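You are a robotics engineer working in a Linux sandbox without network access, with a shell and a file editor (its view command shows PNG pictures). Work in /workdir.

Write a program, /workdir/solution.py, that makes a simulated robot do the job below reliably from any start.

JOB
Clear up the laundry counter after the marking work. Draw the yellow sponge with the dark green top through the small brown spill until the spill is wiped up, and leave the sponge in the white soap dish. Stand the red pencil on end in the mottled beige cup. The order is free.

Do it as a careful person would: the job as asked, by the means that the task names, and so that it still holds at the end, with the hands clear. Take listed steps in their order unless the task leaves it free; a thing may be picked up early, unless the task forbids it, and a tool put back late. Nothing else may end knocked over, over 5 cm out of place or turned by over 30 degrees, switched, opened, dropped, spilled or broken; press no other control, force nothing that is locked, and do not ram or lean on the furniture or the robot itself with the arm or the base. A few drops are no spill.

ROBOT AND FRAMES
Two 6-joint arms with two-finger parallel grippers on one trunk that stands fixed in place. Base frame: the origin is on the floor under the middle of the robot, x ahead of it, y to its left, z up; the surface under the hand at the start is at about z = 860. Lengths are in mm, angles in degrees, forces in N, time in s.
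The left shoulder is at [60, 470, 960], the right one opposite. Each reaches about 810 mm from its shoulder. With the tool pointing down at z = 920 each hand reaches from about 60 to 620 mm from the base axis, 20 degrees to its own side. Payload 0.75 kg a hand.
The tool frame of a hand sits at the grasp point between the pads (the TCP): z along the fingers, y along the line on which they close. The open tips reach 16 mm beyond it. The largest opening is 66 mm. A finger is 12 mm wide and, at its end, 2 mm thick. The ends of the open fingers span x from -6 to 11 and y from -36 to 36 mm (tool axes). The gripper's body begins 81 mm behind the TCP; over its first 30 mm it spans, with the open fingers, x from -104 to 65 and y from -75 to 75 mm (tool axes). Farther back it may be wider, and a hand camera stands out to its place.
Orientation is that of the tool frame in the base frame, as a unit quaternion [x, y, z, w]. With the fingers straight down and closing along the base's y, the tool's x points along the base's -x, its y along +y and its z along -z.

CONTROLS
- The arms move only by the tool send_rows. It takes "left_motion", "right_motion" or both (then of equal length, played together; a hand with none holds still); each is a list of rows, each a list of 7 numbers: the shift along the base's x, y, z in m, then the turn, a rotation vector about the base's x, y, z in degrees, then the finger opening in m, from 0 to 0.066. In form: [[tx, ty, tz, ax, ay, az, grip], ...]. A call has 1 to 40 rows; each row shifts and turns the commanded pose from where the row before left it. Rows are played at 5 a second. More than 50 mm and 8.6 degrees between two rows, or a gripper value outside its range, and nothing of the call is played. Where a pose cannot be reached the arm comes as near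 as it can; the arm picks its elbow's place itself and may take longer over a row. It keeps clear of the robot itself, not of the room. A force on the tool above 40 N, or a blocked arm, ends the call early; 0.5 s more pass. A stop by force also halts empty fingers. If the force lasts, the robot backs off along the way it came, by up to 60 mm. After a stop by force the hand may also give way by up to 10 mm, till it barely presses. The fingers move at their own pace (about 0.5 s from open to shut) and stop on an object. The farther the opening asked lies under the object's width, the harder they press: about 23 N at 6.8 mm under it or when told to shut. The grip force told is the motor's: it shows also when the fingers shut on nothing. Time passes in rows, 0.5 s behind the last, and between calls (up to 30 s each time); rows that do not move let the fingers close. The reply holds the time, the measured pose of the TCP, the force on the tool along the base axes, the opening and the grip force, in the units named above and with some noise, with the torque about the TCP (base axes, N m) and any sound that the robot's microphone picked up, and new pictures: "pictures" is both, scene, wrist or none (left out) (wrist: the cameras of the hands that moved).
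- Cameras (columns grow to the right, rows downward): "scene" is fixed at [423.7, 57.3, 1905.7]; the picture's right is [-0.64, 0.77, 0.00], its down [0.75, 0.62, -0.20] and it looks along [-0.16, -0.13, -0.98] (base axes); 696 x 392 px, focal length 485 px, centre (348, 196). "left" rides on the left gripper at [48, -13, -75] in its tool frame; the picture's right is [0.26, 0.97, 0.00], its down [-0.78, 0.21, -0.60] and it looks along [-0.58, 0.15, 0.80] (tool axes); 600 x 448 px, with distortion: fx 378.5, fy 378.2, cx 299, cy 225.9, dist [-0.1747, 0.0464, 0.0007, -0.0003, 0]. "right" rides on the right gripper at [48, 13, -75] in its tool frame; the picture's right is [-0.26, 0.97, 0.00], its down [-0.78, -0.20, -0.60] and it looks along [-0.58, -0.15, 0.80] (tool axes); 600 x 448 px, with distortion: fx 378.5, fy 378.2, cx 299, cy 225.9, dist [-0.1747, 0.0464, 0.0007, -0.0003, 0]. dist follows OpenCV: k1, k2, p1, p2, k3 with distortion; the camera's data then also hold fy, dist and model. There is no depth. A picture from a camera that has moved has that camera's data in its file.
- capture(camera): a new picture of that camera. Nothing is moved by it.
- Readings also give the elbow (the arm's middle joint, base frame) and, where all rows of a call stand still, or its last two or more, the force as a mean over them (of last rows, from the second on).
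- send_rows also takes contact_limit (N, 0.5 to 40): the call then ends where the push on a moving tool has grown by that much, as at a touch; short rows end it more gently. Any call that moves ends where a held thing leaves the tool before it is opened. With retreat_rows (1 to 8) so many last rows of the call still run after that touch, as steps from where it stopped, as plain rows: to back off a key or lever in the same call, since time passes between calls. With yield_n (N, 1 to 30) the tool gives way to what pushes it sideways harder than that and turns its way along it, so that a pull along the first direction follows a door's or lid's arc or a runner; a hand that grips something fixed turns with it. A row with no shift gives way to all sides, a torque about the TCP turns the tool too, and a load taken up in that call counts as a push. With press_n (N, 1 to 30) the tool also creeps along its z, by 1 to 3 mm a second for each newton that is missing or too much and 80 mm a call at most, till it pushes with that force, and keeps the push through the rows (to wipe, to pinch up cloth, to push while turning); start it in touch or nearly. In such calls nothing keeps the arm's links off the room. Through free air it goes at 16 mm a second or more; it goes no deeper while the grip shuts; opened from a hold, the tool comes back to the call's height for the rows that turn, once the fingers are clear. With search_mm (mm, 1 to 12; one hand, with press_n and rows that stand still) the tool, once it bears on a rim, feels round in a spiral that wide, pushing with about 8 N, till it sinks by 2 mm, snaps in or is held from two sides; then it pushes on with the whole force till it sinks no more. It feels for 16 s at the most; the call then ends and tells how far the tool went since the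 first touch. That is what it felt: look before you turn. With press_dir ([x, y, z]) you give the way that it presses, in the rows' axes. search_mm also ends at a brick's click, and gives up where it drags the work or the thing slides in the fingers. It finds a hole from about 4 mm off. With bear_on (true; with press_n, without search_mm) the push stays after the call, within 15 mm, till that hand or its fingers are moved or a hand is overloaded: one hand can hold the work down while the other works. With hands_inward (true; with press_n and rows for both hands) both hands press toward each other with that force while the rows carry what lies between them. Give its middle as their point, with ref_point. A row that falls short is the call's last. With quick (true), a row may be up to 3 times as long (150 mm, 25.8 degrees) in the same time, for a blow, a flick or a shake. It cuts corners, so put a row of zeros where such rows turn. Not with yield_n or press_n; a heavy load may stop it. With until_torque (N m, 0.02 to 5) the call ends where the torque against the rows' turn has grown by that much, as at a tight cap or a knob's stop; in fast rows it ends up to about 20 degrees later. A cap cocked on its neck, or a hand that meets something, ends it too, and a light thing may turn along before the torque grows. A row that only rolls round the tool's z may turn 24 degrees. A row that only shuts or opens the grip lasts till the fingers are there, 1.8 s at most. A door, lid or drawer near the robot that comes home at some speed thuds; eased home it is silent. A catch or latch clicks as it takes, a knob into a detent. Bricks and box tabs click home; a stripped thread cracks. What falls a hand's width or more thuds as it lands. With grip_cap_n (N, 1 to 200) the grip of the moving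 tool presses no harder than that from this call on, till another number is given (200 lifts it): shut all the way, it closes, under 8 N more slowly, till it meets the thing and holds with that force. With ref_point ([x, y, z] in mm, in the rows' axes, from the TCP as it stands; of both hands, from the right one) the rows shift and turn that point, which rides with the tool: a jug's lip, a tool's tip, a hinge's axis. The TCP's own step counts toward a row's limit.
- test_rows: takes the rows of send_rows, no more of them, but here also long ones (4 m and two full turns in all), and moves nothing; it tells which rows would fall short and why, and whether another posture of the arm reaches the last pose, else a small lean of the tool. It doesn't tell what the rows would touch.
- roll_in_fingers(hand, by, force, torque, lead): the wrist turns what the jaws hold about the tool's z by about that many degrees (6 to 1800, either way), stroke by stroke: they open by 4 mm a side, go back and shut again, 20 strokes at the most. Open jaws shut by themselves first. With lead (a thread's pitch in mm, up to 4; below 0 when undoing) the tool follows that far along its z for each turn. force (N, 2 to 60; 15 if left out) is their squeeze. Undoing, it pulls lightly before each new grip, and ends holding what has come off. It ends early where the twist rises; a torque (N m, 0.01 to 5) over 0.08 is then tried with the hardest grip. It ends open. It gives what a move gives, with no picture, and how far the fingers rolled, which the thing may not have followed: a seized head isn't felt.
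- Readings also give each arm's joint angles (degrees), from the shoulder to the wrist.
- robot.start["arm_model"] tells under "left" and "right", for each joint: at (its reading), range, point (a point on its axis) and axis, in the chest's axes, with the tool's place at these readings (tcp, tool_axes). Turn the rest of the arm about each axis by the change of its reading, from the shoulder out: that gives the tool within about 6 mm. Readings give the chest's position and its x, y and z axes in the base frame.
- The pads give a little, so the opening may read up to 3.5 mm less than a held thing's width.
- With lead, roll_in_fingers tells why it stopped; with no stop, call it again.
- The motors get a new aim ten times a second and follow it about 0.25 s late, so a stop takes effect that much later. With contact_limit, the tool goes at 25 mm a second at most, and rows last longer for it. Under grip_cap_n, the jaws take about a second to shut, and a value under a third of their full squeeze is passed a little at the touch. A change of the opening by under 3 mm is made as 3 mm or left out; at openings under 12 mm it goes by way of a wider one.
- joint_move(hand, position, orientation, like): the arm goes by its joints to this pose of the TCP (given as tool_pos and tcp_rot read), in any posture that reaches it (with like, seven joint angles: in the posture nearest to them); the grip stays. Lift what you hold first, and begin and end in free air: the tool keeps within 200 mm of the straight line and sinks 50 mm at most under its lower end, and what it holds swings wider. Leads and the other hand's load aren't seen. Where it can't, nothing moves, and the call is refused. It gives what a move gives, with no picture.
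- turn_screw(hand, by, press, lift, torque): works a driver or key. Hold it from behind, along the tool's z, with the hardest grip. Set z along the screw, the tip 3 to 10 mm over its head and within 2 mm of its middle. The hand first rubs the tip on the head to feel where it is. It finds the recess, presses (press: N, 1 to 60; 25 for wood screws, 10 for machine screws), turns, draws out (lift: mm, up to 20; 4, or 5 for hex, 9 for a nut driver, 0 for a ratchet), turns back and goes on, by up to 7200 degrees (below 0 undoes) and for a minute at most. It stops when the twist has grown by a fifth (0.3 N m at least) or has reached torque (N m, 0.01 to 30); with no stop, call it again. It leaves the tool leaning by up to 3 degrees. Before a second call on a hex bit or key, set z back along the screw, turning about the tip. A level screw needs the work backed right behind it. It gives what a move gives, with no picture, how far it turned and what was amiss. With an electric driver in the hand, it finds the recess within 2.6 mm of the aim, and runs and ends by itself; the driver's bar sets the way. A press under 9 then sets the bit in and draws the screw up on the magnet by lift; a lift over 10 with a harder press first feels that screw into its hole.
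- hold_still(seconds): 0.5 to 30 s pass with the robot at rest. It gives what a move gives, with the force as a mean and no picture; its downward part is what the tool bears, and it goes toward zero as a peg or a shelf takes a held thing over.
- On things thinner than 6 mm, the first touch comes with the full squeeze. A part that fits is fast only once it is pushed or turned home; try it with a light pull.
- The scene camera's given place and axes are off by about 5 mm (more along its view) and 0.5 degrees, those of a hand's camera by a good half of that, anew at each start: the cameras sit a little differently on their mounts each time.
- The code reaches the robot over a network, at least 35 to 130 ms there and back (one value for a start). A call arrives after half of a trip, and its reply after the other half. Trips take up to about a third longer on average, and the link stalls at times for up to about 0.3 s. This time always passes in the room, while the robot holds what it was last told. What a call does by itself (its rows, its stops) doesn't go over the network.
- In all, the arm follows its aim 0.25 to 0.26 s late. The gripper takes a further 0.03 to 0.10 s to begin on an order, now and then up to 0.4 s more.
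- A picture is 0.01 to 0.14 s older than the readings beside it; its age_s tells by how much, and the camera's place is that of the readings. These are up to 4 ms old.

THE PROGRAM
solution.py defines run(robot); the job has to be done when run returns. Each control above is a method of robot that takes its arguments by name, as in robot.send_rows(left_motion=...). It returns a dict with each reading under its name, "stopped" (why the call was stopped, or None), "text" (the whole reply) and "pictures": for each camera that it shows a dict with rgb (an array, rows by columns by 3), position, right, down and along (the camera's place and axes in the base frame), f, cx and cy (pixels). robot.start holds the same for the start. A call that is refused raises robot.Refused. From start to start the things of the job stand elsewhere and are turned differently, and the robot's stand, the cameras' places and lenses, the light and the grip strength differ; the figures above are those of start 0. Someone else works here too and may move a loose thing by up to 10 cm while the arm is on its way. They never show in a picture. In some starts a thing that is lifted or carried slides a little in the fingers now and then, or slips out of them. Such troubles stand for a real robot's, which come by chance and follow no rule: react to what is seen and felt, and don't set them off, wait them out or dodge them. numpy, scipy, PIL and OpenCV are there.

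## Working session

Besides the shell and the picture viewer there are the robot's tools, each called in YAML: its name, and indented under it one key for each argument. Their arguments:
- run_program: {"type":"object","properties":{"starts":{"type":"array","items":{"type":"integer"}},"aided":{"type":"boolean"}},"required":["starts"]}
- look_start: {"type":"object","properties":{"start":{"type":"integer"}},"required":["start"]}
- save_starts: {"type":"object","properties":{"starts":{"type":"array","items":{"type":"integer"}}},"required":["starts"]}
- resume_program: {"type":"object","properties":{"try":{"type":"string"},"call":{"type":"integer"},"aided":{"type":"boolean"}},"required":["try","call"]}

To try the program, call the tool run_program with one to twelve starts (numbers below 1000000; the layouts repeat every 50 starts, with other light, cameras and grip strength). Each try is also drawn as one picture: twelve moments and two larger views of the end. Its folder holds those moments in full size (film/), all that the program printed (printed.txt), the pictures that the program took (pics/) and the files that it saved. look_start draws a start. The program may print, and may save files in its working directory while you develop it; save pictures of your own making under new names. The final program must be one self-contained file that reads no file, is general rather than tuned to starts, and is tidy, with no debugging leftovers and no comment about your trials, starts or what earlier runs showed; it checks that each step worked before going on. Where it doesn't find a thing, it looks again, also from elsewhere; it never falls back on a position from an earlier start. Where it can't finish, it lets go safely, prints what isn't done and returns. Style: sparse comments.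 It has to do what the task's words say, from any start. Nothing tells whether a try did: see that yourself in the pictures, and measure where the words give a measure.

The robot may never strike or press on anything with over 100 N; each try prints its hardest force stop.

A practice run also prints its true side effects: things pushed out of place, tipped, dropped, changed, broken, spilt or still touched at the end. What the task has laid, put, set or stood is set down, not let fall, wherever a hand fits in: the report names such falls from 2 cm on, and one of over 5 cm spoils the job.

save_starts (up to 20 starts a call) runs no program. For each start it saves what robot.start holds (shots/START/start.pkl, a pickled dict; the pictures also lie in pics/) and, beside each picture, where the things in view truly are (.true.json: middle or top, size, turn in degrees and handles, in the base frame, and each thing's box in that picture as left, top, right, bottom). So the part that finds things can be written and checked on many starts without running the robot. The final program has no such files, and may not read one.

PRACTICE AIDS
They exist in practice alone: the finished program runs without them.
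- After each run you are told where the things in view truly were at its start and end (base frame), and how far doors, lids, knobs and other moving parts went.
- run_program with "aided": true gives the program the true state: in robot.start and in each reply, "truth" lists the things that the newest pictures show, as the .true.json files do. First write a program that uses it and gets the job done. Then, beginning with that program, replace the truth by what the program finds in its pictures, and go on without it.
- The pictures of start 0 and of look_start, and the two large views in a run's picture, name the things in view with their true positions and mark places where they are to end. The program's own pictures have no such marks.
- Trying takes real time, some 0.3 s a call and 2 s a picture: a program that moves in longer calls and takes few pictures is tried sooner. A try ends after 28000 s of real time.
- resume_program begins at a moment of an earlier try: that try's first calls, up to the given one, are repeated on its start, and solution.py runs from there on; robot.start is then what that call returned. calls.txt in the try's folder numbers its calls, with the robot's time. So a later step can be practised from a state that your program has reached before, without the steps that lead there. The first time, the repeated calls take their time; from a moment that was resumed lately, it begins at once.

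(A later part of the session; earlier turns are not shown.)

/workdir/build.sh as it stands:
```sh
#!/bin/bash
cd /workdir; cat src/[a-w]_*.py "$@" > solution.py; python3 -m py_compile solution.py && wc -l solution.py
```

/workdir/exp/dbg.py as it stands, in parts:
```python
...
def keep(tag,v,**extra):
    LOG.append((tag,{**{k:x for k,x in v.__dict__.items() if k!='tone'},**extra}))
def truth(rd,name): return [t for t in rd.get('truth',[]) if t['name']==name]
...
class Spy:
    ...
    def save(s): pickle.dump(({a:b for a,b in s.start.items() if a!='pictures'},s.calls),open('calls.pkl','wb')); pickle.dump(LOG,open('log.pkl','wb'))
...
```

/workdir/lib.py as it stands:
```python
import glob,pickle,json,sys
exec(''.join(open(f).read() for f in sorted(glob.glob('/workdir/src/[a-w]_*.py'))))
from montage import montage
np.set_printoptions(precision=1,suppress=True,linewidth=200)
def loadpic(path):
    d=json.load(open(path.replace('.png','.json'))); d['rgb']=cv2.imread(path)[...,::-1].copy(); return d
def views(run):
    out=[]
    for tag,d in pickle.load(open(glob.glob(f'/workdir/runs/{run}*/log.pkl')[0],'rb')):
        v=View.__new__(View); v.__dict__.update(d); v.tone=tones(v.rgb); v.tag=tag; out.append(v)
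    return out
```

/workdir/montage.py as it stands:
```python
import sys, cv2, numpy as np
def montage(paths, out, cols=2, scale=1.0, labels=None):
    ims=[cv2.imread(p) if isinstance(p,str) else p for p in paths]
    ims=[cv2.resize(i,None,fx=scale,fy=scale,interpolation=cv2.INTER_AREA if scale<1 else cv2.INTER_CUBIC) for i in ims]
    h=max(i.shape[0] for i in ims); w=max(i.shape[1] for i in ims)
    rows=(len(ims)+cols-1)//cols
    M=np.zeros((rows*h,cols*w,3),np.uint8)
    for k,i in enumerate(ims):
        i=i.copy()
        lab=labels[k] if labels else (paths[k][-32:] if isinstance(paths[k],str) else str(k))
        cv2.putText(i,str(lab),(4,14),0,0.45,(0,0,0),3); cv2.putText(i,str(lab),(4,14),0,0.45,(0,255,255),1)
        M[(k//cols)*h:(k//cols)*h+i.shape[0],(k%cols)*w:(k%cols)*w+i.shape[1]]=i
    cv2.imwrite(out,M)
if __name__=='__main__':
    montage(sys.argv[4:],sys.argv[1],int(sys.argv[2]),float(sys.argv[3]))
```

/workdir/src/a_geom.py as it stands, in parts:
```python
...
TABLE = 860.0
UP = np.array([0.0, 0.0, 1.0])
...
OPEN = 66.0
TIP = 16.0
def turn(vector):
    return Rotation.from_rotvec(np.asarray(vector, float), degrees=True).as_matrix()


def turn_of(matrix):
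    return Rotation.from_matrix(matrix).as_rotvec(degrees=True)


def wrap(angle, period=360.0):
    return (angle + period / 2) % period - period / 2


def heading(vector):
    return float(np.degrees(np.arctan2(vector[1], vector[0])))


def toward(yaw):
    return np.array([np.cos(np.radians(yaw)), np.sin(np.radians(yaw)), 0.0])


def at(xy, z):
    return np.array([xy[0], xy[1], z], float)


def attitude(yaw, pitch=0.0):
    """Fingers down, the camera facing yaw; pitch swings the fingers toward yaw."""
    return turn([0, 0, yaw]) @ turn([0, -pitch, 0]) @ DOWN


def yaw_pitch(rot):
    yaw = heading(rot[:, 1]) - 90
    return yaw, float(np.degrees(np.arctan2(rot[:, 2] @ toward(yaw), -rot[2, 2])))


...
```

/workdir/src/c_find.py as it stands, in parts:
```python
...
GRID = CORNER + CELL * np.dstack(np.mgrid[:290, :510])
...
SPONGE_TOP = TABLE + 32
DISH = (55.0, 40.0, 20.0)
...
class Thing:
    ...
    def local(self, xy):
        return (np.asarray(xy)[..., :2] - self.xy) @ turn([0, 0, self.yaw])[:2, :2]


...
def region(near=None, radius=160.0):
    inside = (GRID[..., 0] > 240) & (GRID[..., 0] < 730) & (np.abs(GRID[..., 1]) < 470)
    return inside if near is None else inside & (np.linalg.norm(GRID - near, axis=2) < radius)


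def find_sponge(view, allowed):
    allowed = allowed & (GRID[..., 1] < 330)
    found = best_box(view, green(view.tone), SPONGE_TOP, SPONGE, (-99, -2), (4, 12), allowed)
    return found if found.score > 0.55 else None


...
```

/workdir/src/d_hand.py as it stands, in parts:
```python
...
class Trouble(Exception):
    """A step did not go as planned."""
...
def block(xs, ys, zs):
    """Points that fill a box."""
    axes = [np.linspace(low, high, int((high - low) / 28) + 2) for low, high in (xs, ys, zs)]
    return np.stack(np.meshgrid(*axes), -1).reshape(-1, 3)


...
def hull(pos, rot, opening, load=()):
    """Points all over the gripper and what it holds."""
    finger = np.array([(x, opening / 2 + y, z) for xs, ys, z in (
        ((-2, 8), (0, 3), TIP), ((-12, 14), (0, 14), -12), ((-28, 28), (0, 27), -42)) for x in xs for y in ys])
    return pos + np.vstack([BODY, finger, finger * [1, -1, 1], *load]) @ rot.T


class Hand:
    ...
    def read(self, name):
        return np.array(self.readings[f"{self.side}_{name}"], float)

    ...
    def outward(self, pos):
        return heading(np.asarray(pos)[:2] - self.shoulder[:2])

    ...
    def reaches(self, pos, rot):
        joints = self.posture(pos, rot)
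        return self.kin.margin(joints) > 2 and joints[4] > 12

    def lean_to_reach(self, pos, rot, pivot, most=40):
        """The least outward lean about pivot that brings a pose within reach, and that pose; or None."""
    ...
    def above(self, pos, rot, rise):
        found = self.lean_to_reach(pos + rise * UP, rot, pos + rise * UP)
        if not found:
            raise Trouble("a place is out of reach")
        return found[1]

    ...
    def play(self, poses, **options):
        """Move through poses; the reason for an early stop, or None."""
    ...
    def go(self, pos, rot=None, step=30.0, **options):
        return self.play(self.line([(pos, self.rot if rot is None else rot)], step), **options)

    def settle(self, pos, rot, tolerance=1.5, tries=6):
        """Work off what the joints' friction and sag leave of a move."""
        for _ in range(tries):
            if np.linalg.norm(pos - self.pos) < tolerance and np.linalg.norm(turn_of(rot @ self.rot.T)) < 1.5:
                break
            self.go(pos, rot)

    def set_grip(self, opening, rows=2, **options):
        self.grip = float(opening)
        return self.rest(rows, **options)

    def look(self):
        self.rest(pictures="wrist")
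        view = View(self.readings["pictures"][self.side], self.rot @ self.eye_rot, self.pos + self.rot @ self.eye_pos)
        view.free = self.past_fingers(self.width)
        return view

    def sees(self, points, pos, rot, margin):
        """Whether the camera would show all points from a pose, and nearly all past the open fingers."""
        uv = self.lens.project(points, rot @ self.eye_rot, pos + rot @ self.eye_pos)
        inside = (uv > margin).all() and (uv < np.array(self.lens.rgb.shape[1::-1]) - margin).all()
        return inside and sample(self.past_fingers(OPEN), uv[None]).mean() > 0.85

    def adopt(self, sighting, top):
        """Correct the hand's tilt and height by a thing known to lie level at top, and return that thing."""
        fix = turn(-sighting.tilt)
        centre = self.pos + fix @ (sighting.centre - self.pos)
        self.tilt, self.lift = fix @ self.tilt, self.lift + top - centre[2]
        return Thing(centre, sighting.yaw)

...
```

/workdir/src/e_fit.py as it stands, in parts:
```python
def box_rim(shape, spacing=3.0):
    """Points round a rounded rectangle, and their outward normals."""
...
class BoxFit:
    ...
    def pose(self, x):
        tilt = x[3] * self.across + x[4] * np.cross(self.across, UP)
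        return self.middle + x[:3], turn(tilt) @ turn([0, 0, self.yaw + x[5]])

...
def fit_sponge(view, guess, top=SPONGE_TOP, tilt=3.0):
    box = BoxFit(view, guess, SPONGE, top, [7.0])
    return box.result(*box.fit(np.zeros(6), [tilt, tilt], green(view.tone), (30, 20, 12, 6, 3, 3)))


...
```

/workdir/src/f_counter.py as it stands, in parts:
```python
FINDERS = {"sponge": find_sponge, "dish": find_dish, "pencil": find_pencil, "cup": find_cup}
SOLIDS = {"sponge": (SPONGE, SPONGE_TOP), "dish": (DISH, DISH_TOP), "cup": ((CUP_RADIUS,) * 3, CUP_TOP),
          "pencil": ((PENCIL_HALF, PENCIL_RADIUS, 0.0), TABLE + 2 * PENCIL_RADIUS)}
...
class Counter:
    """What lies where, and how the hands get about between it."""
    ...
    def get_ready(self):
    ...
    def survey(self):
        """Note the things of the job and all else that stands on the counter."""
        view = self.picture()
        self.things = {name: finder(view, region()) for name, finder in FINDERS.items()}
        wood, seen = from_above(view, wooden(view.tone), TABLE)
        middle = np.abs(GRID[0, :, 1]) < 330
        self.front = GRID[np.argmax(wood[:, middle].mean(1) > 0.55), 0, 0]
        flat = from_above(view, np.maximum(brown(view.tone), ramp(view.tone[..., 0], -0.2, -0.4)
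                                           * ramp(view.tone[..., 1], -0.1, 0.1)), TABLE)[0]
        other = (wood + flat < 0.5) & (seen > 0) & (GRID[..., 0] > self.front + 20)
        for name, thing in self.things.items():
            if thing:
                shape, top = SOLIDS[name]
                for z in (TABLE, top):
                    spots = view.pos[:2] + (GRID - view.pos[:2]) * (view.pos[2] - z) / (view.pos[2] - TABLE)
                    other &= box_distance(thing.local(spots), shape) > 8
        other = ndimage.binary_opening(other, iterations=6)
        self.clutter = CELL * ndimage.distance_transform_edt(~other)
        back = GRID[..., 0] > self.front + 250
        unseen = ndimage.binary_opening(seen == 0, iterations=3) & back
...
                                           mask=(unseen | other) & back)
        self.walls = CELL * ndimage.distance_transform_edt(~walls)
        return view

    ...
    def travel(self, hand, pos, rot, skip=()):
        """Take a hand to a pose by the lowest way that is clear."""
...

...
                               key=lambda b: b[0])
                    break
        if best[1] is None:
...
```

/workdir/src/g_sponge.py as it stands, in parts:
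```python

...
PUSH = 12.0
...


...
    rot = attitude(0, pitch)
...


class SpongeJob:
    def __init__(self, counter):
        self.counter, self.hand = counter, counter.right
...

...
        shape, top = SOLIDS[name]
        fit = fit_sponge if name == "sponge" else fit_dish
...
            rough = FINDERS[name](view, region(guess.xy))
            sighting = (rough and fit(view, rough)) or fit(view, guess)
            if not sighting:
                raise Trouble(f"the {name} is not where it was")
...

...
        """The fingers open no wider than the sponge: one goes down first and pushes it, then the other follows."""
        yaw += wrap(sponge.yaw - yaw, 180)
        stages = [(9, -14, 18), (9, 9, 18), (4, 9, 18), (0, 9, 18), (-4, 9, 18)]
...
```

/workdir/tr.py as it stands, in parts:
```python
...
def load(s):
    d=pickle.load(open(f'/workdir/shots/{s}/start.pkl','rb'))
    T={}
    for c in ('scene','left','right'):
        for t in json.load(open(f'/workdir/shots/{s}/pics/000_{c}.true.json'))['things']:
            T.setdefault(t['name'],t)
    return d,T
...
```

View /workdir/tmp/m.png

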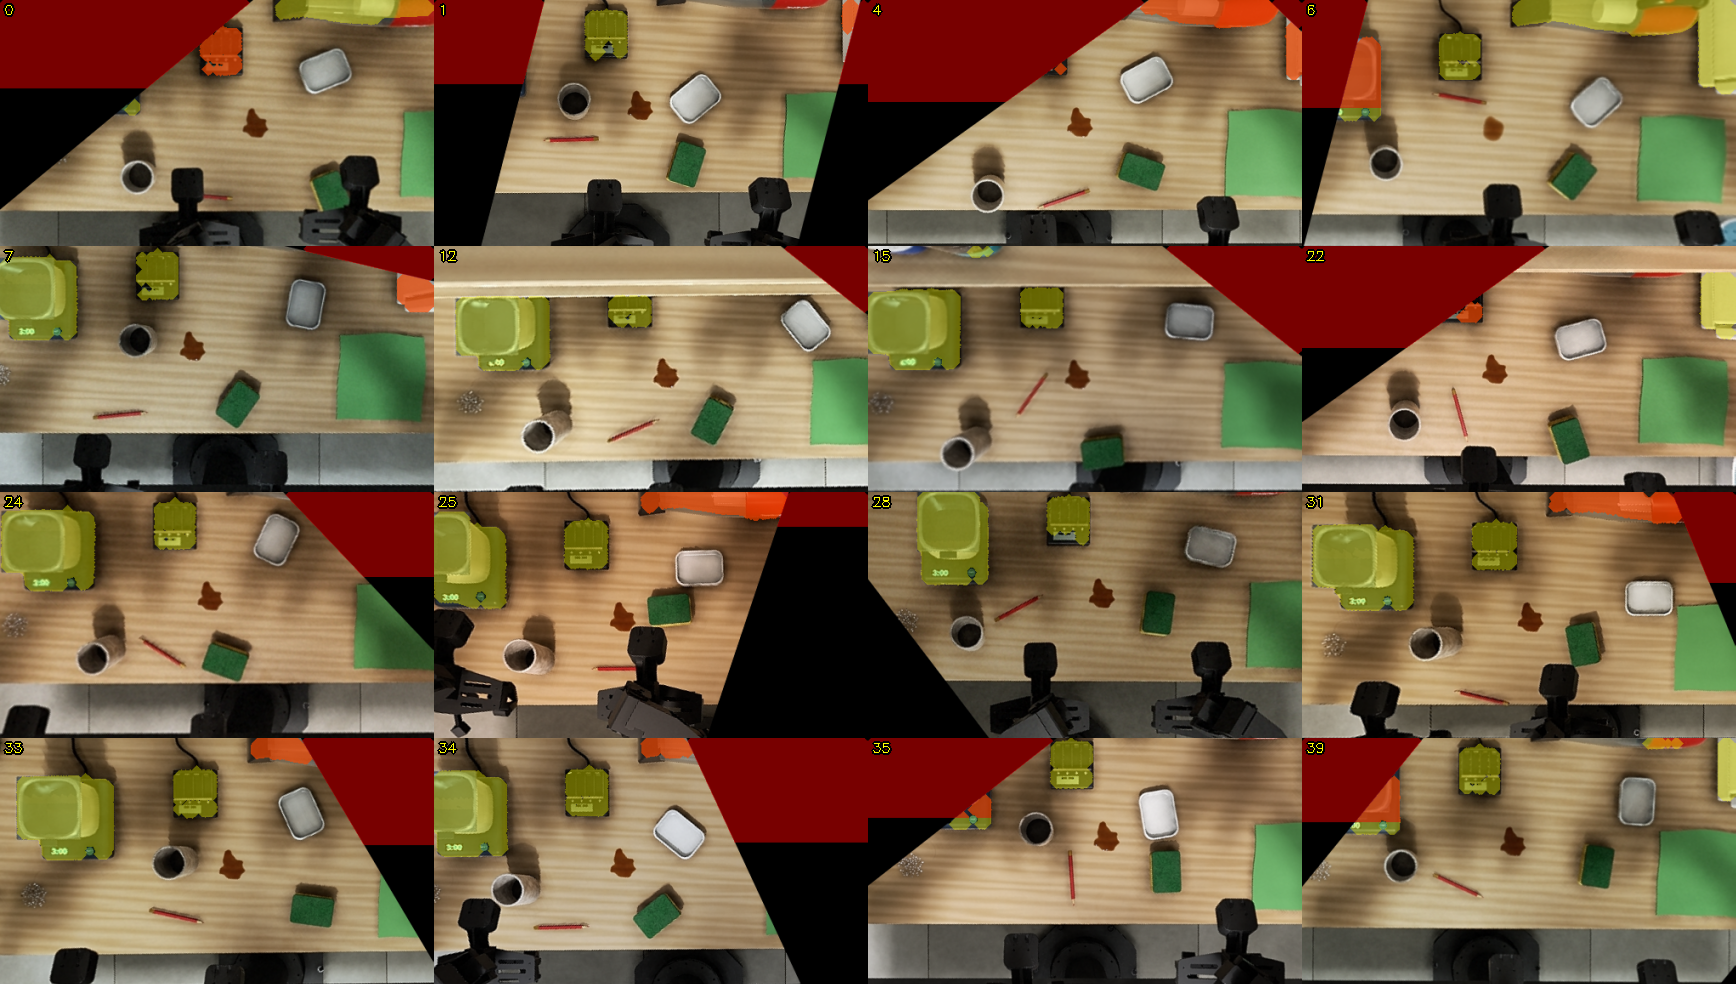

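```bash
cd /workdir && python3 - <<'E'
p='/workdir/src/f_counter.py'; s=open(p).read()
s=s.replace('''        walls = ndimage.binary_propagation(unseen, mask=(unseen | other) & back)
''','''        walls = ndimage.binary_propagation(unseen | other & back & (np.abs(GRID[..., 1]) > 470),
                                           mask=(unseen | other) & back)
''')
s+='''
    def vantage(self, hand, points, pos, rot, margin):
        """Go to the nearest place behind and above a pose from which the hand's camera shows all points."""
        yaw, best = yaw_pitch(rot)[0], (np.inf, None)
        for rise in (25, 50, 80, 120):
            for back in range(20, 260, 15):
                found = hand.lean_to_reach(pos + rise * UP - back * toward(yaw), rot, pos)
                if found and hand.sees(points, *found[1], margin):
                    gap = self.gap(hull(*found[1], OPEN))
                    best = min(best, (np.hypot(rise, back) + 3 * found[0] + 6 * max(0, 15 - gap), found[1]),
                               key=lambda b: b[0])
                    break
        if best[1] is None:
            raise Trouble("there is no place to look from")
        self.travel(hand, *best[1])
        return hand.look()
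'''
open(p,'w').write(s)

p='/workdir/src/g_sponge.py'
s='''

DISH_FLOOR = TABLE + 4
SPONGE_HEIGHT = SPONGE_TOP - TABLE
SOLE = block((-48, 48), (-33, 33), (-SPONGE_HEIGHT, 0))
PUSH = 12.0
DEEP, SHALLOW = (23.0, 46.0), (12.0, 53.0)  # fingertips under the sponge's top, and their opening
FINGERTIP = np.array([8.0, 0.0, TIP])


def grip_on(pitch, depth):
    """The middle of the sponge's top and its axes, in the tool's frame."""
    rot = attitude(0, pitch)
    return FINGERTIP + rot.T @ [0, 0, depth], rot.T


class SpongeJob:
    def __init__(self, counter):
        self.counter, self.hand = counter, counter.right
        self.held = None

    def sight(self, name, pose):
        """Find the sponge or the dish from near the pose in which the hand will work on it."""
        shape, top = SOLIDS[name]
        fit = fit_sponge if name == "sponge" else fit_dish
        for margin in (60, 22):
            guess = self.counter.things[name]
            rim = guess.xy + box_rim(shape, 10)[0] @ turn([0, 0, guess.yaw])[:2, :2].T
            points = np.vstack([np.c_[rim, np.full(len(rim), z)] for z in (top, top - 12)])
            view = self.counter.vantage(self.hand, points, *pose(guess), margin)
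            rough = FINDERS[name](view, region(guess.xy))
            sighting = (rough and fit(view, rough)) or fit(view, guess)
            if not sighting:
                raise Trouble(f"the {name} is not where it was")
            self.counter.things[name] = self.hand.adopt(sighting, top)
        return self.counter.things[name]

    def entry(self, sponge, yaw, pitch, side, depth):
        """The fingers open no wider than the sponge: one goes down first and pushes it, then the other follows."""
        yaw += wrap(sponge.yaw - yaw, 180)
        stages = [(9, -14, 18), (9, 9, 18), (4, 9, 18), (0, 9, 18), (-4, 9, 18)]
        stages += [(-4 - (PUSH - 4) * k, 9 + 3 * k, 18 * (1 - k)) for k in np.linspace(0, 1, 9)[1:]]
        stages += [(-PUSH, deeper, 0) for deeper in np.arange(depth, 13, -4)[::-1]]
        poses = []
        for out, deep, roll in stages:
            rot = turn(-side * roll * toward(yaw)) @ attitude(yaw, pitch)
            place = at(sponge.xy, SPONGE_TOP - deep) + side * (OPEN / 2 + out) * toward(yaw + 90)
            poses.append((place - rot @ (FINGERTIP + [0, side * OPEN / 2, 0]), rot))
        return poses

    def entry_cost(self, sponge, yaw, pitch, side, depth):
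        poses = self.entry(sponge, yaw, pitch, side, depth)
        poses = [poses[k] for k in (0, 1, 4, -1)]
        if not all(self.hand.reaches(*pose) for pose in poses):
            return np.inf
        pushed = sponge.xy - side * PUSH * toward(yaw + 90)[:2]
        body = at(pushed, SPONGE_TOP) + SOLE @ turn([0, 0, yaw]).T
        gap = min(self.counter.gap(np.vstack([hull(*pose, OPEN), body]), ("sponge",)) for pose in poses)
        return (2 * max(0, 20 - gap) + 0.1 * abs(wrap(yaw - self.hand.outward(sponge.xy)))
                + 0.5 * max(0, self.counter.front + 50 - pushed[0]))

    def choose_grasp(self, depth, later):
        """The cheapest way to take the sponge, counting what later(held) costs with it."""
        sponge, options = self.counter.things["sponge"], []
        for pitch in (40, 32, 24, 12):
            cost = min(later(grip_on(pitch, depth)), 300) + 0.1 * abs(pitch - 30)
            options += [(cost + self.entry_cost(sponge, yaw, pitch, side, depth), yaw, pitch, side)
                        for yaw in (sponge.yaw, sponge.yaw + 180) for side in (1, -1)]
        cost, *grasp = min(options)
        if not np.isfinite(cost):
            raise Trouble("the sponge is out of reach")
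        return grasp

    def take(self, grasp, depth, squeeze):
        hand, (yaw, pitch, side) = self.hand, grasp
        sponge = self.sight("sponge", lambda guess: self.entry(guess, *grasp, depth)[-1])
        poses = self.entry(sponge, *grasp, depth)
        self.counter.travel(hand, *poses[0], ("sponge",))
        hand.settle(*poses[0], tolerance=2)
        hand.go(*poses[1], step=10)
        hand.settle(*poses[1], tolerance=2)
        hand.play(poses[2:])
        hand.settle(*poses[-1], tolerance=1.5, tries=2)
        hand.set_grip(squeeze, 3)
        top = at(sponge.xy, SPONGE_TOP) - side * PUSH * toward(yaw + 90)
        self.held = (top - hand.pos) @ hand.rot * [1, 0, 1], attitude(0, yaw_pitch(hand.rot)[1]).T
        hand.load = [self.held[0] + SOLE @ self.held[1].T]
        hand.go(*hand.above(hand.pos, hand.rot, 30))

    def sole_at(self, held, xy, z, yaw, most):
        """The lean, and the pose that puts the held sponge's lowest edge at height z; or None."""
        rot = turn([0, 0, yaw]) @ held[1].T
        found = self.hand.lean_to_reach(at(xy, z + SPONGE_HEIGHT) - rot @ held[0], rot, at(xy, z), most)
        if not found:
            return None
        lean, (pos, rot) = found
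        lowest = (pos + (held[0] + SOLE @ held[1].T) @ rot.T)[:, 2].min()
        return lean, (pos + (z - lowest) * UP, rot)

    def dish_pose(self, dish, held):
        """The cost and the pose for setting the held sponge into the dish."""
        best = (np.inf, None)
        for yaw in (dish.yaw, dish.yaw + 180):
            found = self.sole_at(held, dish.xy, DISH_FLOOR + 2, yaw, 28)
            if found:
                lean, (pos, rot) = found
                pos = pos - 0.12 * lean * toward(self.hand.outward(dish.xy))
                gap = self.counter.gap(hull(pos, rot, OPEN), ("sponge", "dish"))
                cost = lean + 2 * max(0, 20 - gap) + 0.03 * abs(wrap(yaw - self.hand.outward(dish.xy)))
                best = min(best, (cost, (pos, rot)), key=lambda b: b[0])
        return best
'''
open(p,'w').write(s)
E
cat > exp/e8.py <<'E'


def run(robot):
    robot=Spy(robot)
    try:
        C=Counter(robot); C.get_ready(); v=C.survey(); keep('scene',v); J=SpongeJob(C); R=C.right
        D0=truth(robot.start,'soap dish')[0]
        def lk(tag):
            w=R.look(); keep(tag,w,truth=R.readings.get('truth'),held=J.held,eye=(R.eye_pos,R.eye_rot),tool=(R.pos,R.rot))
            t=truth(R.readings,'sponge'); d=truth(R.readings,'soap dish') or [D0]
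            if t:
                D=Thing(d[0]['centre'],d[0]['yaw']); c=np.array(t[0]['corners'])
                print(tag,'w',R.width,R.read('gripper_force'),'in dish',D.local(t[0]['centre']),t[0]['centre'][2],c[:,2],'yaw',round(wrap(heading(c[1]-c[0])-D.yaw,90),1),'dish moved',np.subtract(d[0]['centre'],D0['centre']))
            return w
        grasp=J.choose_grasp(SHALLOW[0],lambda held:J.dish_pose(C.things['dish'],held)[0])
        held=grip_on(grasp[1],SHALLOW[0])
        dish=J.sight('dish',lambda g:J.dish_pose(g,held)[1]); keep('dish',R.last,truth=R.readings['truth'])
        fix=R.tilt,R.lift; print('grasp',np.round(grasp),'cost',round(J.dish_pose(dish,held)[0]),'dish fix',turn_of(R.tilt),round(R.lift,1),dish.xy-D0['centre'][:2])
        J.take(grasp,*SHALLOW); keep('sponge',R.last); lk('held')
        R.tilt,R.lift=fix
        pos,rot=J.dish_pose(dish,J.held)[1]
        C.travel(R,*R.above(pos,rot,30),('sponge',))
        R.settle(*R.above(pos,rot,16),tolerance=1.2); lk('over')
        R.go(pos,rot,step=5); R.settle(pos,rot,tries=2); lk('down')
        R.set_grip(OPEN,3); R.load=[]; lk('open')
        R.go(R.pos-25*R.rot[:,2],step=5); lk('up')
        rim=dish.xy+box_rim(DISH,10)[0]@turn([0,0,dish.yaw])[:2,:2].T
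        C.things['sponge']=dish
        C.vantage(R,np.vstack([np.c_[rim,np.full(len(rim),z)] for z in (900,864)]),pos,rot,22); lk('back')
    finally: robot.save()
E
./build.sh exp/dbg.py exp/e8.py
```

```text
959 solution.py
```

run_program:
  starts: [4,7,24,12]
  aided: true

```text
start 4: the program ran to its end; ended at 63 s after 46 calls; force stops 0; side effects: bath sponge was laid on the spill, not wiped over it; picture: runs/014_start4/film.png
truly, at the start (base frame, mm): sponge middle [373.0, -117.0, 876.0]; soap dish middle [583.0, -133.0, 868.0], turned -62.0 degrees; eye pencil middle [306.0, 59.0, 864.0], turned -161.0 degrees; brush cup middle [329.0, 229.0, 905.0], turned 91.0 degrees; ultrasonic cleaner start button middle [521.0, 320.0, 909.0], slid to -0.0 (shut 0.0, open 4.0); green wiping cloth middle [412.0, -422.0, 863.0], its own corners [[313.0, -318.0, 863.0], [307.0, -516.0, 863.0], [506.0, -522.0, 864.0], [512.0, -325.0, 865.0]], 100% lying open
truly, at the end (base frame, mm): sponge middle [581.0, -135.0, 880.0]; soap dish middle [583.0, -133.0, 868.0], turned -62.0 degrees; eye pencil middle [306.0, 59.0, 864.0], turned -161.0 degrees; brush cup middle [329.0, 229.0, 905.0], turned 91.0 degrees; hand vacuum middle [750.0, -209.0, 936.0], turned -90.0 degrees; hand vacuum power button middle [750.0, -289.0, 1012.0], slid to -0.0 (shut 0.0, open 2.0); green wiping cloth middle [412.0, -422.0, 863.0], its own corners [[313.0, -318.0, 863.0], [307.0, -516.0, 863.0], [506.0, -522.0, 864.0], [512.0, -325.0, 865.0]], 100% lying open; battery charger middle [650.0, 100.0, 875.0], turned -90.0 degrees; mixing cup middle [420.0, 600.0, 903.0], turned -90.0 degrees; battery charger cord middle [820.0, 135.0, 891.0]; ultrasonic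 cleaner start button middle [521.0, 320.0, 909.0], slid to -0.0 (shut 0.0, open 4.0); ultrasonic cleaner lid middle [608.0, 360.0, 984.0], turned to -0.0 degrees (shut 0.0, open 105.0)
truly, parts that move: ultrasonic cleaner start button slides from 0 (shut) to 4 (open) mm: -0 at the start, -0 to -0 on the way, -0 at the end; ultrasonic cleaner lid turns from 0 (shut) to 105 (open) degrees: -0 at the start, -0 to -0 on the way, -0 at the end; towel warmer door turns from 0 (shut) to 110 (open) degrees: 0 at the start, 0 to 0 on the way, 0 at the end; hand vacuum power button slides from 0 (shut) to 2 (open) mm: -0 at the start, -0 to -0 on the way, -0 at the end; battery charger spring contact slides from 0 (shut) to 4 (open) mm: -0 at the start, -0 to -0 on the way, -0 at the end
grasp [72. 24. -1.] cost 15 dish fix [-0.4  1.8 -0. ] 1.7 [-0.5  4. ]
held w 53.8 2.5 in dish [-119.6 -186.7] 903.0 [891. 890. 915. 890.] yaw 43.8 dish moved [0. 0. 0.]
over w 53.8 2.6 in dish [ 2.1 -6.8] 903.0 [898. 912. 909. 895.] yaw -0.2 dish moved [0. 0. 0.]
down w 53.8 2.8 in dish [ 4.4 -4.6] 890.0 [886. 900. 893. 880.] yaw 1.0 dish moved [0. 0. 0.]
open w 65.8 0.0 in dish [ 0.8 -2.7] 880.0 [867. 867. 867. 867.] yaw 0.7 dish moved [0. 0. 0.]
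up w 65.8 0.1 in dish [ 0.8 -2.7] 880.0 [867. 893. 867. 867.] yaw 0.7 dish moved [0. 0. 0.]
back w 65.8 0.1 in dish [ 0.8 -2.7] 880.0 [867. 893. 867. 867.] yaw 0.7 dish moved [0. 0. 0.]

start 7: the program crashed; ended at 19 s after 11 calls; force stops 0; side effects: bath sponge was laid on the spill, not wiped over it; picture: runs/014_start7/film.png
truly, at the start (base frame, mm): sponge middle [403.0, -36.0, 876.0]; soap dish middle [633.0, -194.0, 868.0], turned 170.0 degrees; eye pencil middle [374.0, 239.0, 864.0], turned 6.0 degrees; brush cup middle [551.0, 186.0, 905.0], turned 156.0 degrees; ultrasonic cleaner start button middle [571.0, 370.0, 909.0], slid to -0.0 (shut 0.0, open 4.0); green wiping cloth middle [462.0, -372.0, 863.0], its own corners [[363.0, -268.0, 863.0], [357.0, -466.0, 863.0], [556.0, -472.0, 864.0], [562.0, -275.0, 865.0]], 100% lying open; ultrasonic cleaner lid middle [658.0, 410.0, 984.0], turned to -0.0 degrees (shut 0.0, open 105.0)
truly, at the end (base frame, mm): sponge middle [403.0, -36.0, 876.0]; soap dish middle [692.0, -161.0, 868.0], turned 170.0 degrees; eye pencil middle [374.0, 239.0, 864.0], turned 6.0 degrees; brush cup middle [551.0, 186.0, 905.0], turned 156.0 degrees; green wiping cloth middle [462.0, -372.0, 863.0], its own corners [[363.0, -268.0, 863.0], [357.0, -466.0, 863.0], [556.0, -472.0, 864.0], [562.0, -275.0, 865.0]], 100% lying open; hand vacuum middle [800.0, -159.0, 936.0], turned -90.0 degrees; hand vacuum power button middle [800.0, -239.0, 1012.0], slid to -0.0 (shut 0.0, open 2.0); battery charger middle [700.0, 150.0, 875.0], turned -90.0 degrees; mixing cup middle [470.0, 650.0, 903.0], turned -90.0 degrees; ultrasonic cleaner start button middle [571.0, 370.0, 909.0], slid to -0.0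 (shut 0.0, open 4.0)
truly, parts that move: ultrasonic cleaner start button slides from 0 (shut) to 4 (open) mm: -0 at the start, -0 to -0 on the way, -0 at the end; ultrasonic cleaner lid turns from 0 (shut) to 105 (open) degrees: -0 at the start, -0 to -0 on the way, -0 at the end; towel warmer door turns from 0 (shut) to 110 (open) degrees: 0 at the start, 0 to 0 on the way, 0 at the end; hand vacuum power button slides from 0 (shut) to 2 (open) mm: -0 at the start, -0 to -0 on the way, -0 at the end; mending chest top drawer slides from 0 (shut) to 420 (open) mm: 0 at the start, 0 to 0 on the way, 0 at the end
Traceback (most recent call last):
  File "solution.py", line 946, in run
    dish=J.sight('dish',lambda g:J.dish_pose(g,held)[1]); keep('dish',R.last,truth=R.readings['truth'])
  File "solution.py", line 825, in sight
    raise Trouble(f"the {name} is not where it was")
<run_path>.Trouble: the dish is not where it was

start 24: the program ran to its end; ended at 78 s after 52 calls; force stops 0; side effects: bath sponge was laid on the spill, not wiped over it; picture: runs/014_start24/film.png
truly, at the start (base frame, mm): sponge middle [386.0, -20.0, 876.0]; soap dish middle [667.0, -138.0, 868.0], turned -26.0 degrees; eye pencil middle [404.0, 133.0, 864.0], turned 148.0 degrees; brush cup middle [410.0, 253.0, 905.0], turned -22.0 degrees; ultrasonic cleaner start button middle [571.0, 320.0, 909.0], slid to -0.0 (shut 0.0, open 4.0); ultrasonic cleaner lid middle [658.0, 360.0, 984.0], turned to -0.0 degrees (shut 0.0, open 105.0)
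truly, at the end (base frame, mm): sponge middle [406.0, -4.0, 876.0]; soap dish middle [667.0, -138.0, 868.0], turned -26.0 degrees; eye pencil middle [404.0, 133.0, 864.0], turned 148.0 degrees; brush cup middle [410.0, 253.0, 905.0], turned -22.0 degrees; battery charger middle [700.0, 100.0, 875.0], turned -90.0 degrees; hand vacuum middle [800.0, -209.0, 936.0], turned -90.0 degrees; hand vacuum power button middle [800.0, -289.0, 1012.0], slid to -0.0 (shut 0.0, open 2.0); green wiping cloth middle [462.0, -422.0, 863.0], its own corners [[363.0, -318.0, 863.0], [357.0, -516.0, 863.0], [556.0, -522.0, 864.0], [562.0, -325.0, 865.0]], 100% lying open; mixing cup middle [470.0, 600.0, 903.0], turned -90.0 degrees; battery charger cord middle [870.0, 135.0, 891.0]; ultrasonic cleaner start button middle [571.0, 320.0, 909.0], slid to -0.0 (shut 0.0, open 4.0)
truly, parts that move: ultrasonic cleaner start button slides from 0 (shut) to 4 (open) mm: -0 at the start, -0 to -0 on the way, -0 at the end; ultrasonic cleaner lid turns from 0 (shut) to 105 (open) degrees: -0 at the start, -0 to -0 on the way, -0 at the end; hand vacuum power button slides from 0 (shut) to 2 (open) mm: -0 at the start, -0 to -0 on the way, -0 at the end; battery charger spring contact slides from 0 (shut) to 4 (open) mm: -0 at the start, -0 to -0 on the way, -0 at the end; cleaning cupboard right door turns from 0 (shut) to 100 (open) degrees: 0 at the start, 0 to 0 on the way, 0 at the end
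grasp [72. 40.  1.] cost 18 dish fix [-0.1  3.3 -0. ] -5.6 [1.9 8.5]
held w 53.7 0.1 in dish [-293.3    6. ] 876.0 [863. 863. 863. 863.] yaw -5.7 dish moved [0. 0. 0.]
over w 53.7 0.0 in dish [-293.3    6. ] 876.0 [863. 863. 863. 863.] yaw -5.7 dish moved [0. 0. 0.]
down w 53.7 0.0 in dish [-293.3    6. ] 876.0 [863. 863. 863. 863.] yaw -5.7 dish moved [0. 0. 0.]
open w 65.8 0.1 in dish [-293.3    6. ] 876.0 [863. 863. 863. 863.] yaw -5.7 dish moved [0. 0. 0.]
up w 65.8 0.1 in dish [-293.3    6. ] 876.0 [863. 863. 863. 863.] yaw -5.7 dish moved [0. 0. 0.]
back w 65.8 0.1 in dish [-293.3    6. ] 876.0 [863. 863. 863. 863.] yaw -5.7 dish moved [0. 0. 0.]

start 12: the program ran to its end; ended at 61 s after 40 calls; force stops 0; side effects: bath sponge was laid on the spill, not wiped over it; picture: runs/014_start12/film.png
truly, at the start (base frame, mm): sponge middle [378.0, -141.0, 876.0]; soap dish middle [595.0, -360.0, 868.0], turned -141.0 degrees; eye pencil middle [353.0, 46.0, 864.0], turned 22.0 degrees; brush cup middle [367.0, 225.0, 905.0], turned -106.0 degrees; ultrasonic cleaner start button middle [521.0, 270.0, 909.0], slid to -0.0 (shut 0.0, open 4.0); ultrasonic cleaner lid middle [608.0, 310.0, 984.0], turned to -0.0 degrees (shut 0.0, open 105.0)
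truly, at the end (base frame, mm): sponge middle [589.0, -364.0, 886.0]; soap dish middle [595.0, -360.0, 868.0], turned -141.0 degrees; eye pencil middle [353.0, 46.0, 864.0], turned 22.0 degrees; brush cup middle [367.0, 225.0, 905.0], turned -106.0 degrees; green wiping cloth middle [412.0, -472.0, 863.0], its own corners [[313.0, -368.0, 863.0], [307.0, -566.0, 863.0], [506.0, -572.0, 864.0], [512.0, -375.0, 865.0]], 100% lying open; hand vacuum power button middle [750.0, -339.0, 1012.0], slid to -0.0 (shut 0.0, open 2.0); hand vacuum middle [750.0, -259.0, 936.0], turned -90.0 degrees; mixing cup middle [420.0, 550.0, 903.0], turned -90.0 degrees; towel warmer door middle [577.0, -711.0, 1059.0], turned to 0.0 degrees (shut 0.0, open 110.0); ultrasonic cleaner lid middle [608.0, 310.0, 984.0], turned to -0.0 degrees (shut 0.0, open 105.0)
truly, parts that move: ultrasonic cleaner start button slides from 0 (shut) to 4 (open) mm: -0 at the start, -0 to -0 on the way, -0 at the end; ultrasonic cleaner lid turns from 0 (shut) to 105 (open) degrees: -0 at the start, -0 to -0 on the way, -0 at the end; towel warmer door turns from 0 (shut) to 110 (open) degrees: 0 at the start, 0 to 0 on the way, 0 at the end; hand vacuum power button slides from 0 (shut) to 2 (open) mm: -0 at the start, -0 to -0 on the way, -0 at the end; mending chest top drawer slides from 0 (shut) to 420 (open) mm: 0 at the start, 0 to 0 on the way, 0 at the end
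grasp [330.  32.  -1.] cost 1 dish fix [ 2.9  0.1 -0. ] 3.3 [-1.7  5.9]
   !! 25 [] stopped in row 3 (right hand): the held thing left the tool; the commanded pose is now the measured one
held w 51.8 3.1 in dish [  19.  -316.5] 904.0 [893. 891. 890. 892.] yaw 22.3 dish moved [0. 0. 0.]
over w 51.8 3.1 in dish [ 8.  -1.3] 899.0 [885. 887. 887. 885.] yaw -0.4 dish moved [0. 0. 0.]
down w 52.1 3.2 in dish [ 8.  -1.3] 885.0 [894. 879. 879. 893.] yaw -2.0 dish moved [0. 0. 0.]
open w 66.1 0.0 in dish [ 6.6 -1.4] 886.0 [892. 879. 879. 892.] yaw -1.0 dish moved [0. 0. 0.]
up w 66.1 0.1 in dish [ 7.2 -0.7] 886.0 [892. 879. 879. 892.] yaw -0.1 dish moved [0. 0. 0.]
back w 66.1 0.1 in dish [ 7.2 -0.7] 886.0 [892. 879. 879. 892.] yaw 0.2 dish moved [0. 0. 0.]
```

```bash
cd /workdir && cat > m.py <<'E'
from lib import *
ims=[];L=[]
for a in sys.argv[3:]:
    run,_,sel=a.partition(':'); log=pickle.load(open(glob.glob(f'runs/{run}*/log.pkl')[0],'rb'))
    for k in (eval(sel) if sel else range(len(log))):
        tag,d=log[k]; im=d['rgb'][...,::-1].copy()
        for u in d.get('dbg',[]): cv2.circle(im,tuple(np.int32(np.clip(u,-999,2000)*16)),24,(255,0,255),-1,16,4)
        ims.append(im); L.append(f'{run[-7:]} {k} {tag}')
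montage(ims,'tmp/m.png',int(sys.argv[1]),float(sys.argv[2]),L)
E
python3 m.py 4 0.7 "014_start24:[1,2,3]" "014_start4:[8]" "014_start12:[1,2,3,8]"; ls runs/014_start7/pics; cat runs/014_start24/calls.txt | cut -c1-150 | sed -n 14,36p
```

```text
000_left.json
000_left.png
000_right.json
000_right.png
000_scene.json
000_scene.png
002_left.json
002_left.png
004_left.json
004_left.png
007_right.json
007_right.png
009_right.json
009_right.png
010_scene.json
010_scene.png
013_right.json
013_right.png
14 32.3 s send_rows
15 33.2 s send_rows
16 34.9 s send_rows
17 35.8 s send_rows
18 37.9 s send_rows
19 38.9 s send_rows
20 39.8 s send_rows
21 40.8 s send_rows
22 41.6 s send_rows
23 42.4 s send_rows
24 43.6 s send_rows
25 44.5 s send_rows
26 45.3 s send_rows
27 46.1 s send_rows
28 49.0 s send_rows
29 49.8 s send_rows
30 50.6 s send_rows
31 52.6 s send_rows
32 53.9 s send_rows
33 54.7 s send_rows
34 60.4 s send_rows
35 61.3 s send_rows
36 62.1 s send_rows
```

View /workdir/tmp/m.png

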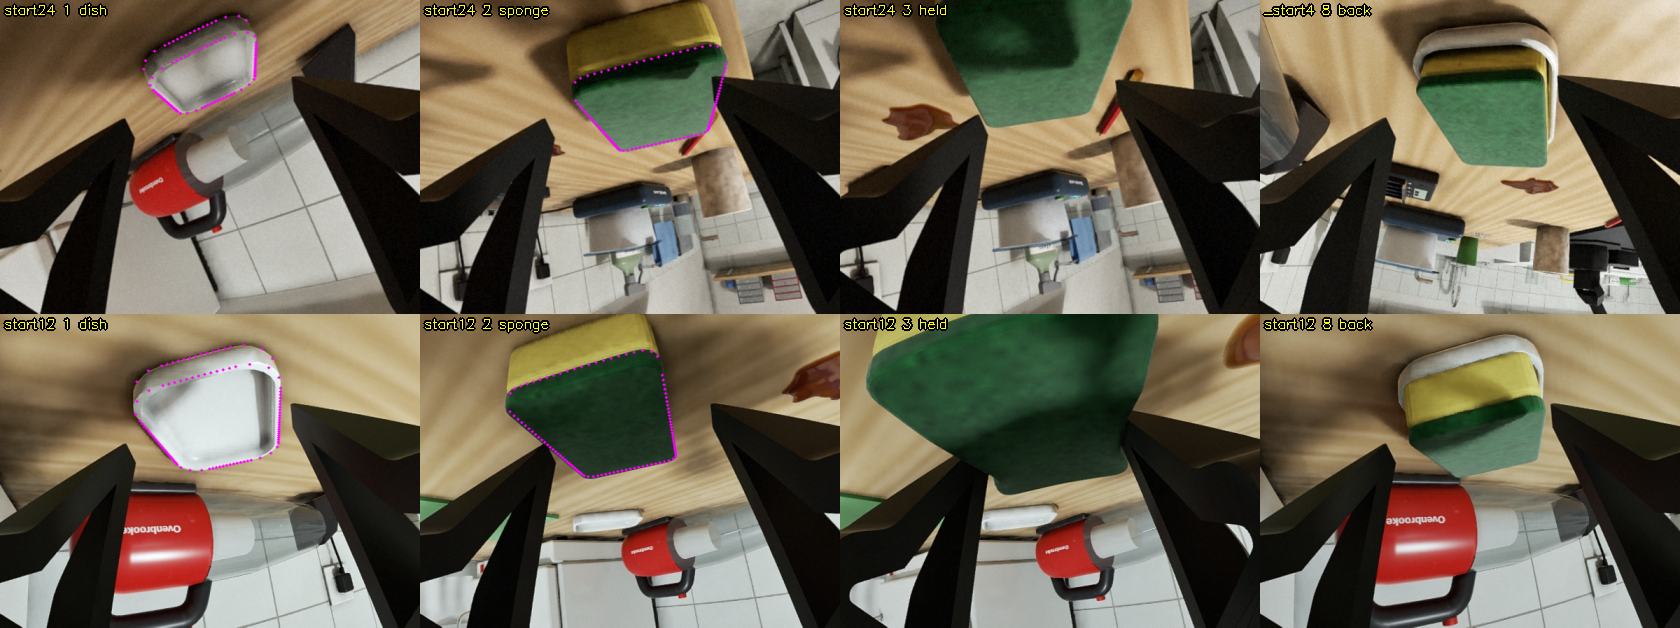

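```bash
cd /workdir && cat > k.py <<'E'
from lib import *
st,calls=pickle.load(open(f'runs/{sys.argv[1]}/calls.pkl','rb')); side=sys.argv[4] if len(sys.argv)>4 else 'right'
for i,(n,k,r) in list(enumerate(calls,1))[int(sys.argv[2]):int(sys.argv[3])]:
    if side+'_tool_pos' not in r: continue
    R=Rotation.from_quat(r[side+'_tcp_rot']).as_matrix(); p=np.array(r[side+'_tool_pos'])
    w=r[side+'_gripper_width']
    print(i,len(k.get(side+'_motion',[])),'P' if k.get('pictures') else ' ',p,np.round(yaw_pitch(R)),'tips',[round((p+R@[8,s*w/2,16])[2],1) for s in (1,-1)],w,r[side+'_gripper_force'],np.array(r[side+'_ft_force']),(r['stopped'] or '')[:60])
E
python3 k.py 014_start24 13 36; python3 - <<'E'
import sys; sys.path.insert(0,'/workdir')
from lib import *
for run in ('014_start24','014_start12','014_start4'):
    st,calls=pickle.load(open(f'/workdir/runs/{run}/calls.pkl','rb'))
    raws=[r for n,k,r in calls if k.get('pictures')]
    for v in views(run):
        if v.tag=='sponge':
            f=fit_sponge(v,find_sponge(v,region())); r=min(raws,key=lambda r:np.linalg.norm(np.array(r['right_tool_pos'][:2])-v.pos[:2]))
            print(run,f.centre,f.tilt,f.yaw,f.score,v.pos)
E
```

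```text
14 30   [378.5 -86.5 937.5] [72. 41.] tips [np.float64(919.9), np.float64(920.4)] 66.0 0.0 [1.3 1.9 6.7] 
15 1 P [378.8 -86.4 936.7] [72. 41.] tips [np.float64(919.1), np.float64(919.7)] 66.0 0.0 [1.7 1.8 5.8] 
16 2   [374.5 -65.6 911.8] [72. 38.] tips [np.float64(894.1), np.float64(894.5)] 66.0 0.0 [ -9.9 -11.3  -0.6] 
17 1 P [374.4 -65.2 911.8] [72. 38.] tips [np.float64(894.0), np.float64(894.5)] 66.0 0.0 [-11.  -11.6   0.3] 
18 4   [365.4  -9.  924. ] [73. 39.] tips [np.float64(896.6), np.float64(918.2)] 66.0 0.0 [ -7.7 -13.2   2.3] 
19 1   [366.1  -6.8 928.6] [72. 40.] tips [np.float64(901.0), np.float64(923.2)] 66.0 0.0 [ 9.4 14.3 -2.4] 
20 1   [365.6  -7.6 927.9] [72. 40.] tips [np.float64(900.8), np.float64(921.9)] 66.0 0.1 [ 8.3 15.2 -4. ] 
21 1   [364.5 -11.  924.7] [73. 40.] tips [np.float64(897.3), np.float64(918.9)] 66.0 0.1 [10.1 17.2 -2.1] 
22 1   [364.5 -11.2 924.7] [73. 40.] tips [np.float64(897.3), np.float64(919.0)] 66.0 0.1 [ -6.  -13.3  -1.1] 
23 1   [365.1 -10.2 925.4] [72. 40.] tips [np.float64(898.2), np.float64(919.5)] 66.0 0.0 [-5.7 -9.7  2.5] 
24 3   [365.5  -7.  907.2] [72. 40.] tips [np.float64(879.9), np.float64(901.4)] 66.0 0.1 [0.6 2.6 5. ] 
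25 1   [363.4  -9.2 901.5] [73. 40.] tips [np.float64(874.1), np.float64(895.8)] 66.0 0.1 [1.1 3.5 5.7] 
26 1   [363.2 -10.6 900.3] [72. 40.] tips [np.float64(873.1), np.float64(894.2)] 66.0 0.0 [ -9.2 -14.1  -0.7] 
27 1   [365.3  -9.3 902.8] [72. 40.] tips [np.float64(875.4), np.float64(897.1)] 66.0 0.0 [ -6.2 -11.9   0.6] 
28 11   [392.3 -18.1 895.5] [71. 39.] tips [np.float64(877.7), np.float64(878.4)] 66.0 0.0 [-12.2 -13.3   3.7] 
29 1   [392.7 -18.1 892.4] [72. 39.] tips [np.float64(874.2), np.float64(875.6)] 66.0 0.0 [-11.3 -12.1   4.5] 
30 1   [391.6 -17.4 890.8] [72. 39.] tips [np.float64(872.7), np.float64(873.9)] 66.0 0.1 [ -9.8 -11.2   3.5] 
31 3   [391.6 -17.1 890.9] [72. 39.] tips [np.float64(873.0), np.float64(873.8)] 51.7 3.1 [-2.3 -4.4  6.7] 
32 2   [392.  -16.4 920.3] [72. 38.] tips [np.float64(902.4), np.float64(903.2)] 53.7 0.0 [ 3.6  2.1 -7.1] 
33 1 P [391.9 -16.5 921.8] [72. 38.] tips [np.float64(903.8), np.float64(904.8)] 53.7 0.1 [-1.3 -0.5 -8.2] 
34 25   [ 656.  -130.8  951.7] [-24.  54.] tips [np.float64(941.9), np.float64(930.4)] 53.7 0.1 [5.  5.2 6.3] 
35 1   [ 655.  -135.6  939.1] [-23.  54.] tips [np.float64(930.3), np.float64(916.9)] 53.7 0.1 [21.5 20.4 -2.8] 
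36 1   [ 654.3 -136.   936.7] [-24.  54.] tips [np.float64(927.9), np.float64(914.4)] 53.7 0.0 [-13.6 -13.2  -0.7] Traceback (most recent call last):
  File "<stdin>", line 8, in <module>
  File "<string>", line 668, in fit_sponge
  File "<string>", line 641, in __init__
AttributeError: 'NoneType' object has no attribute 'xy'
```

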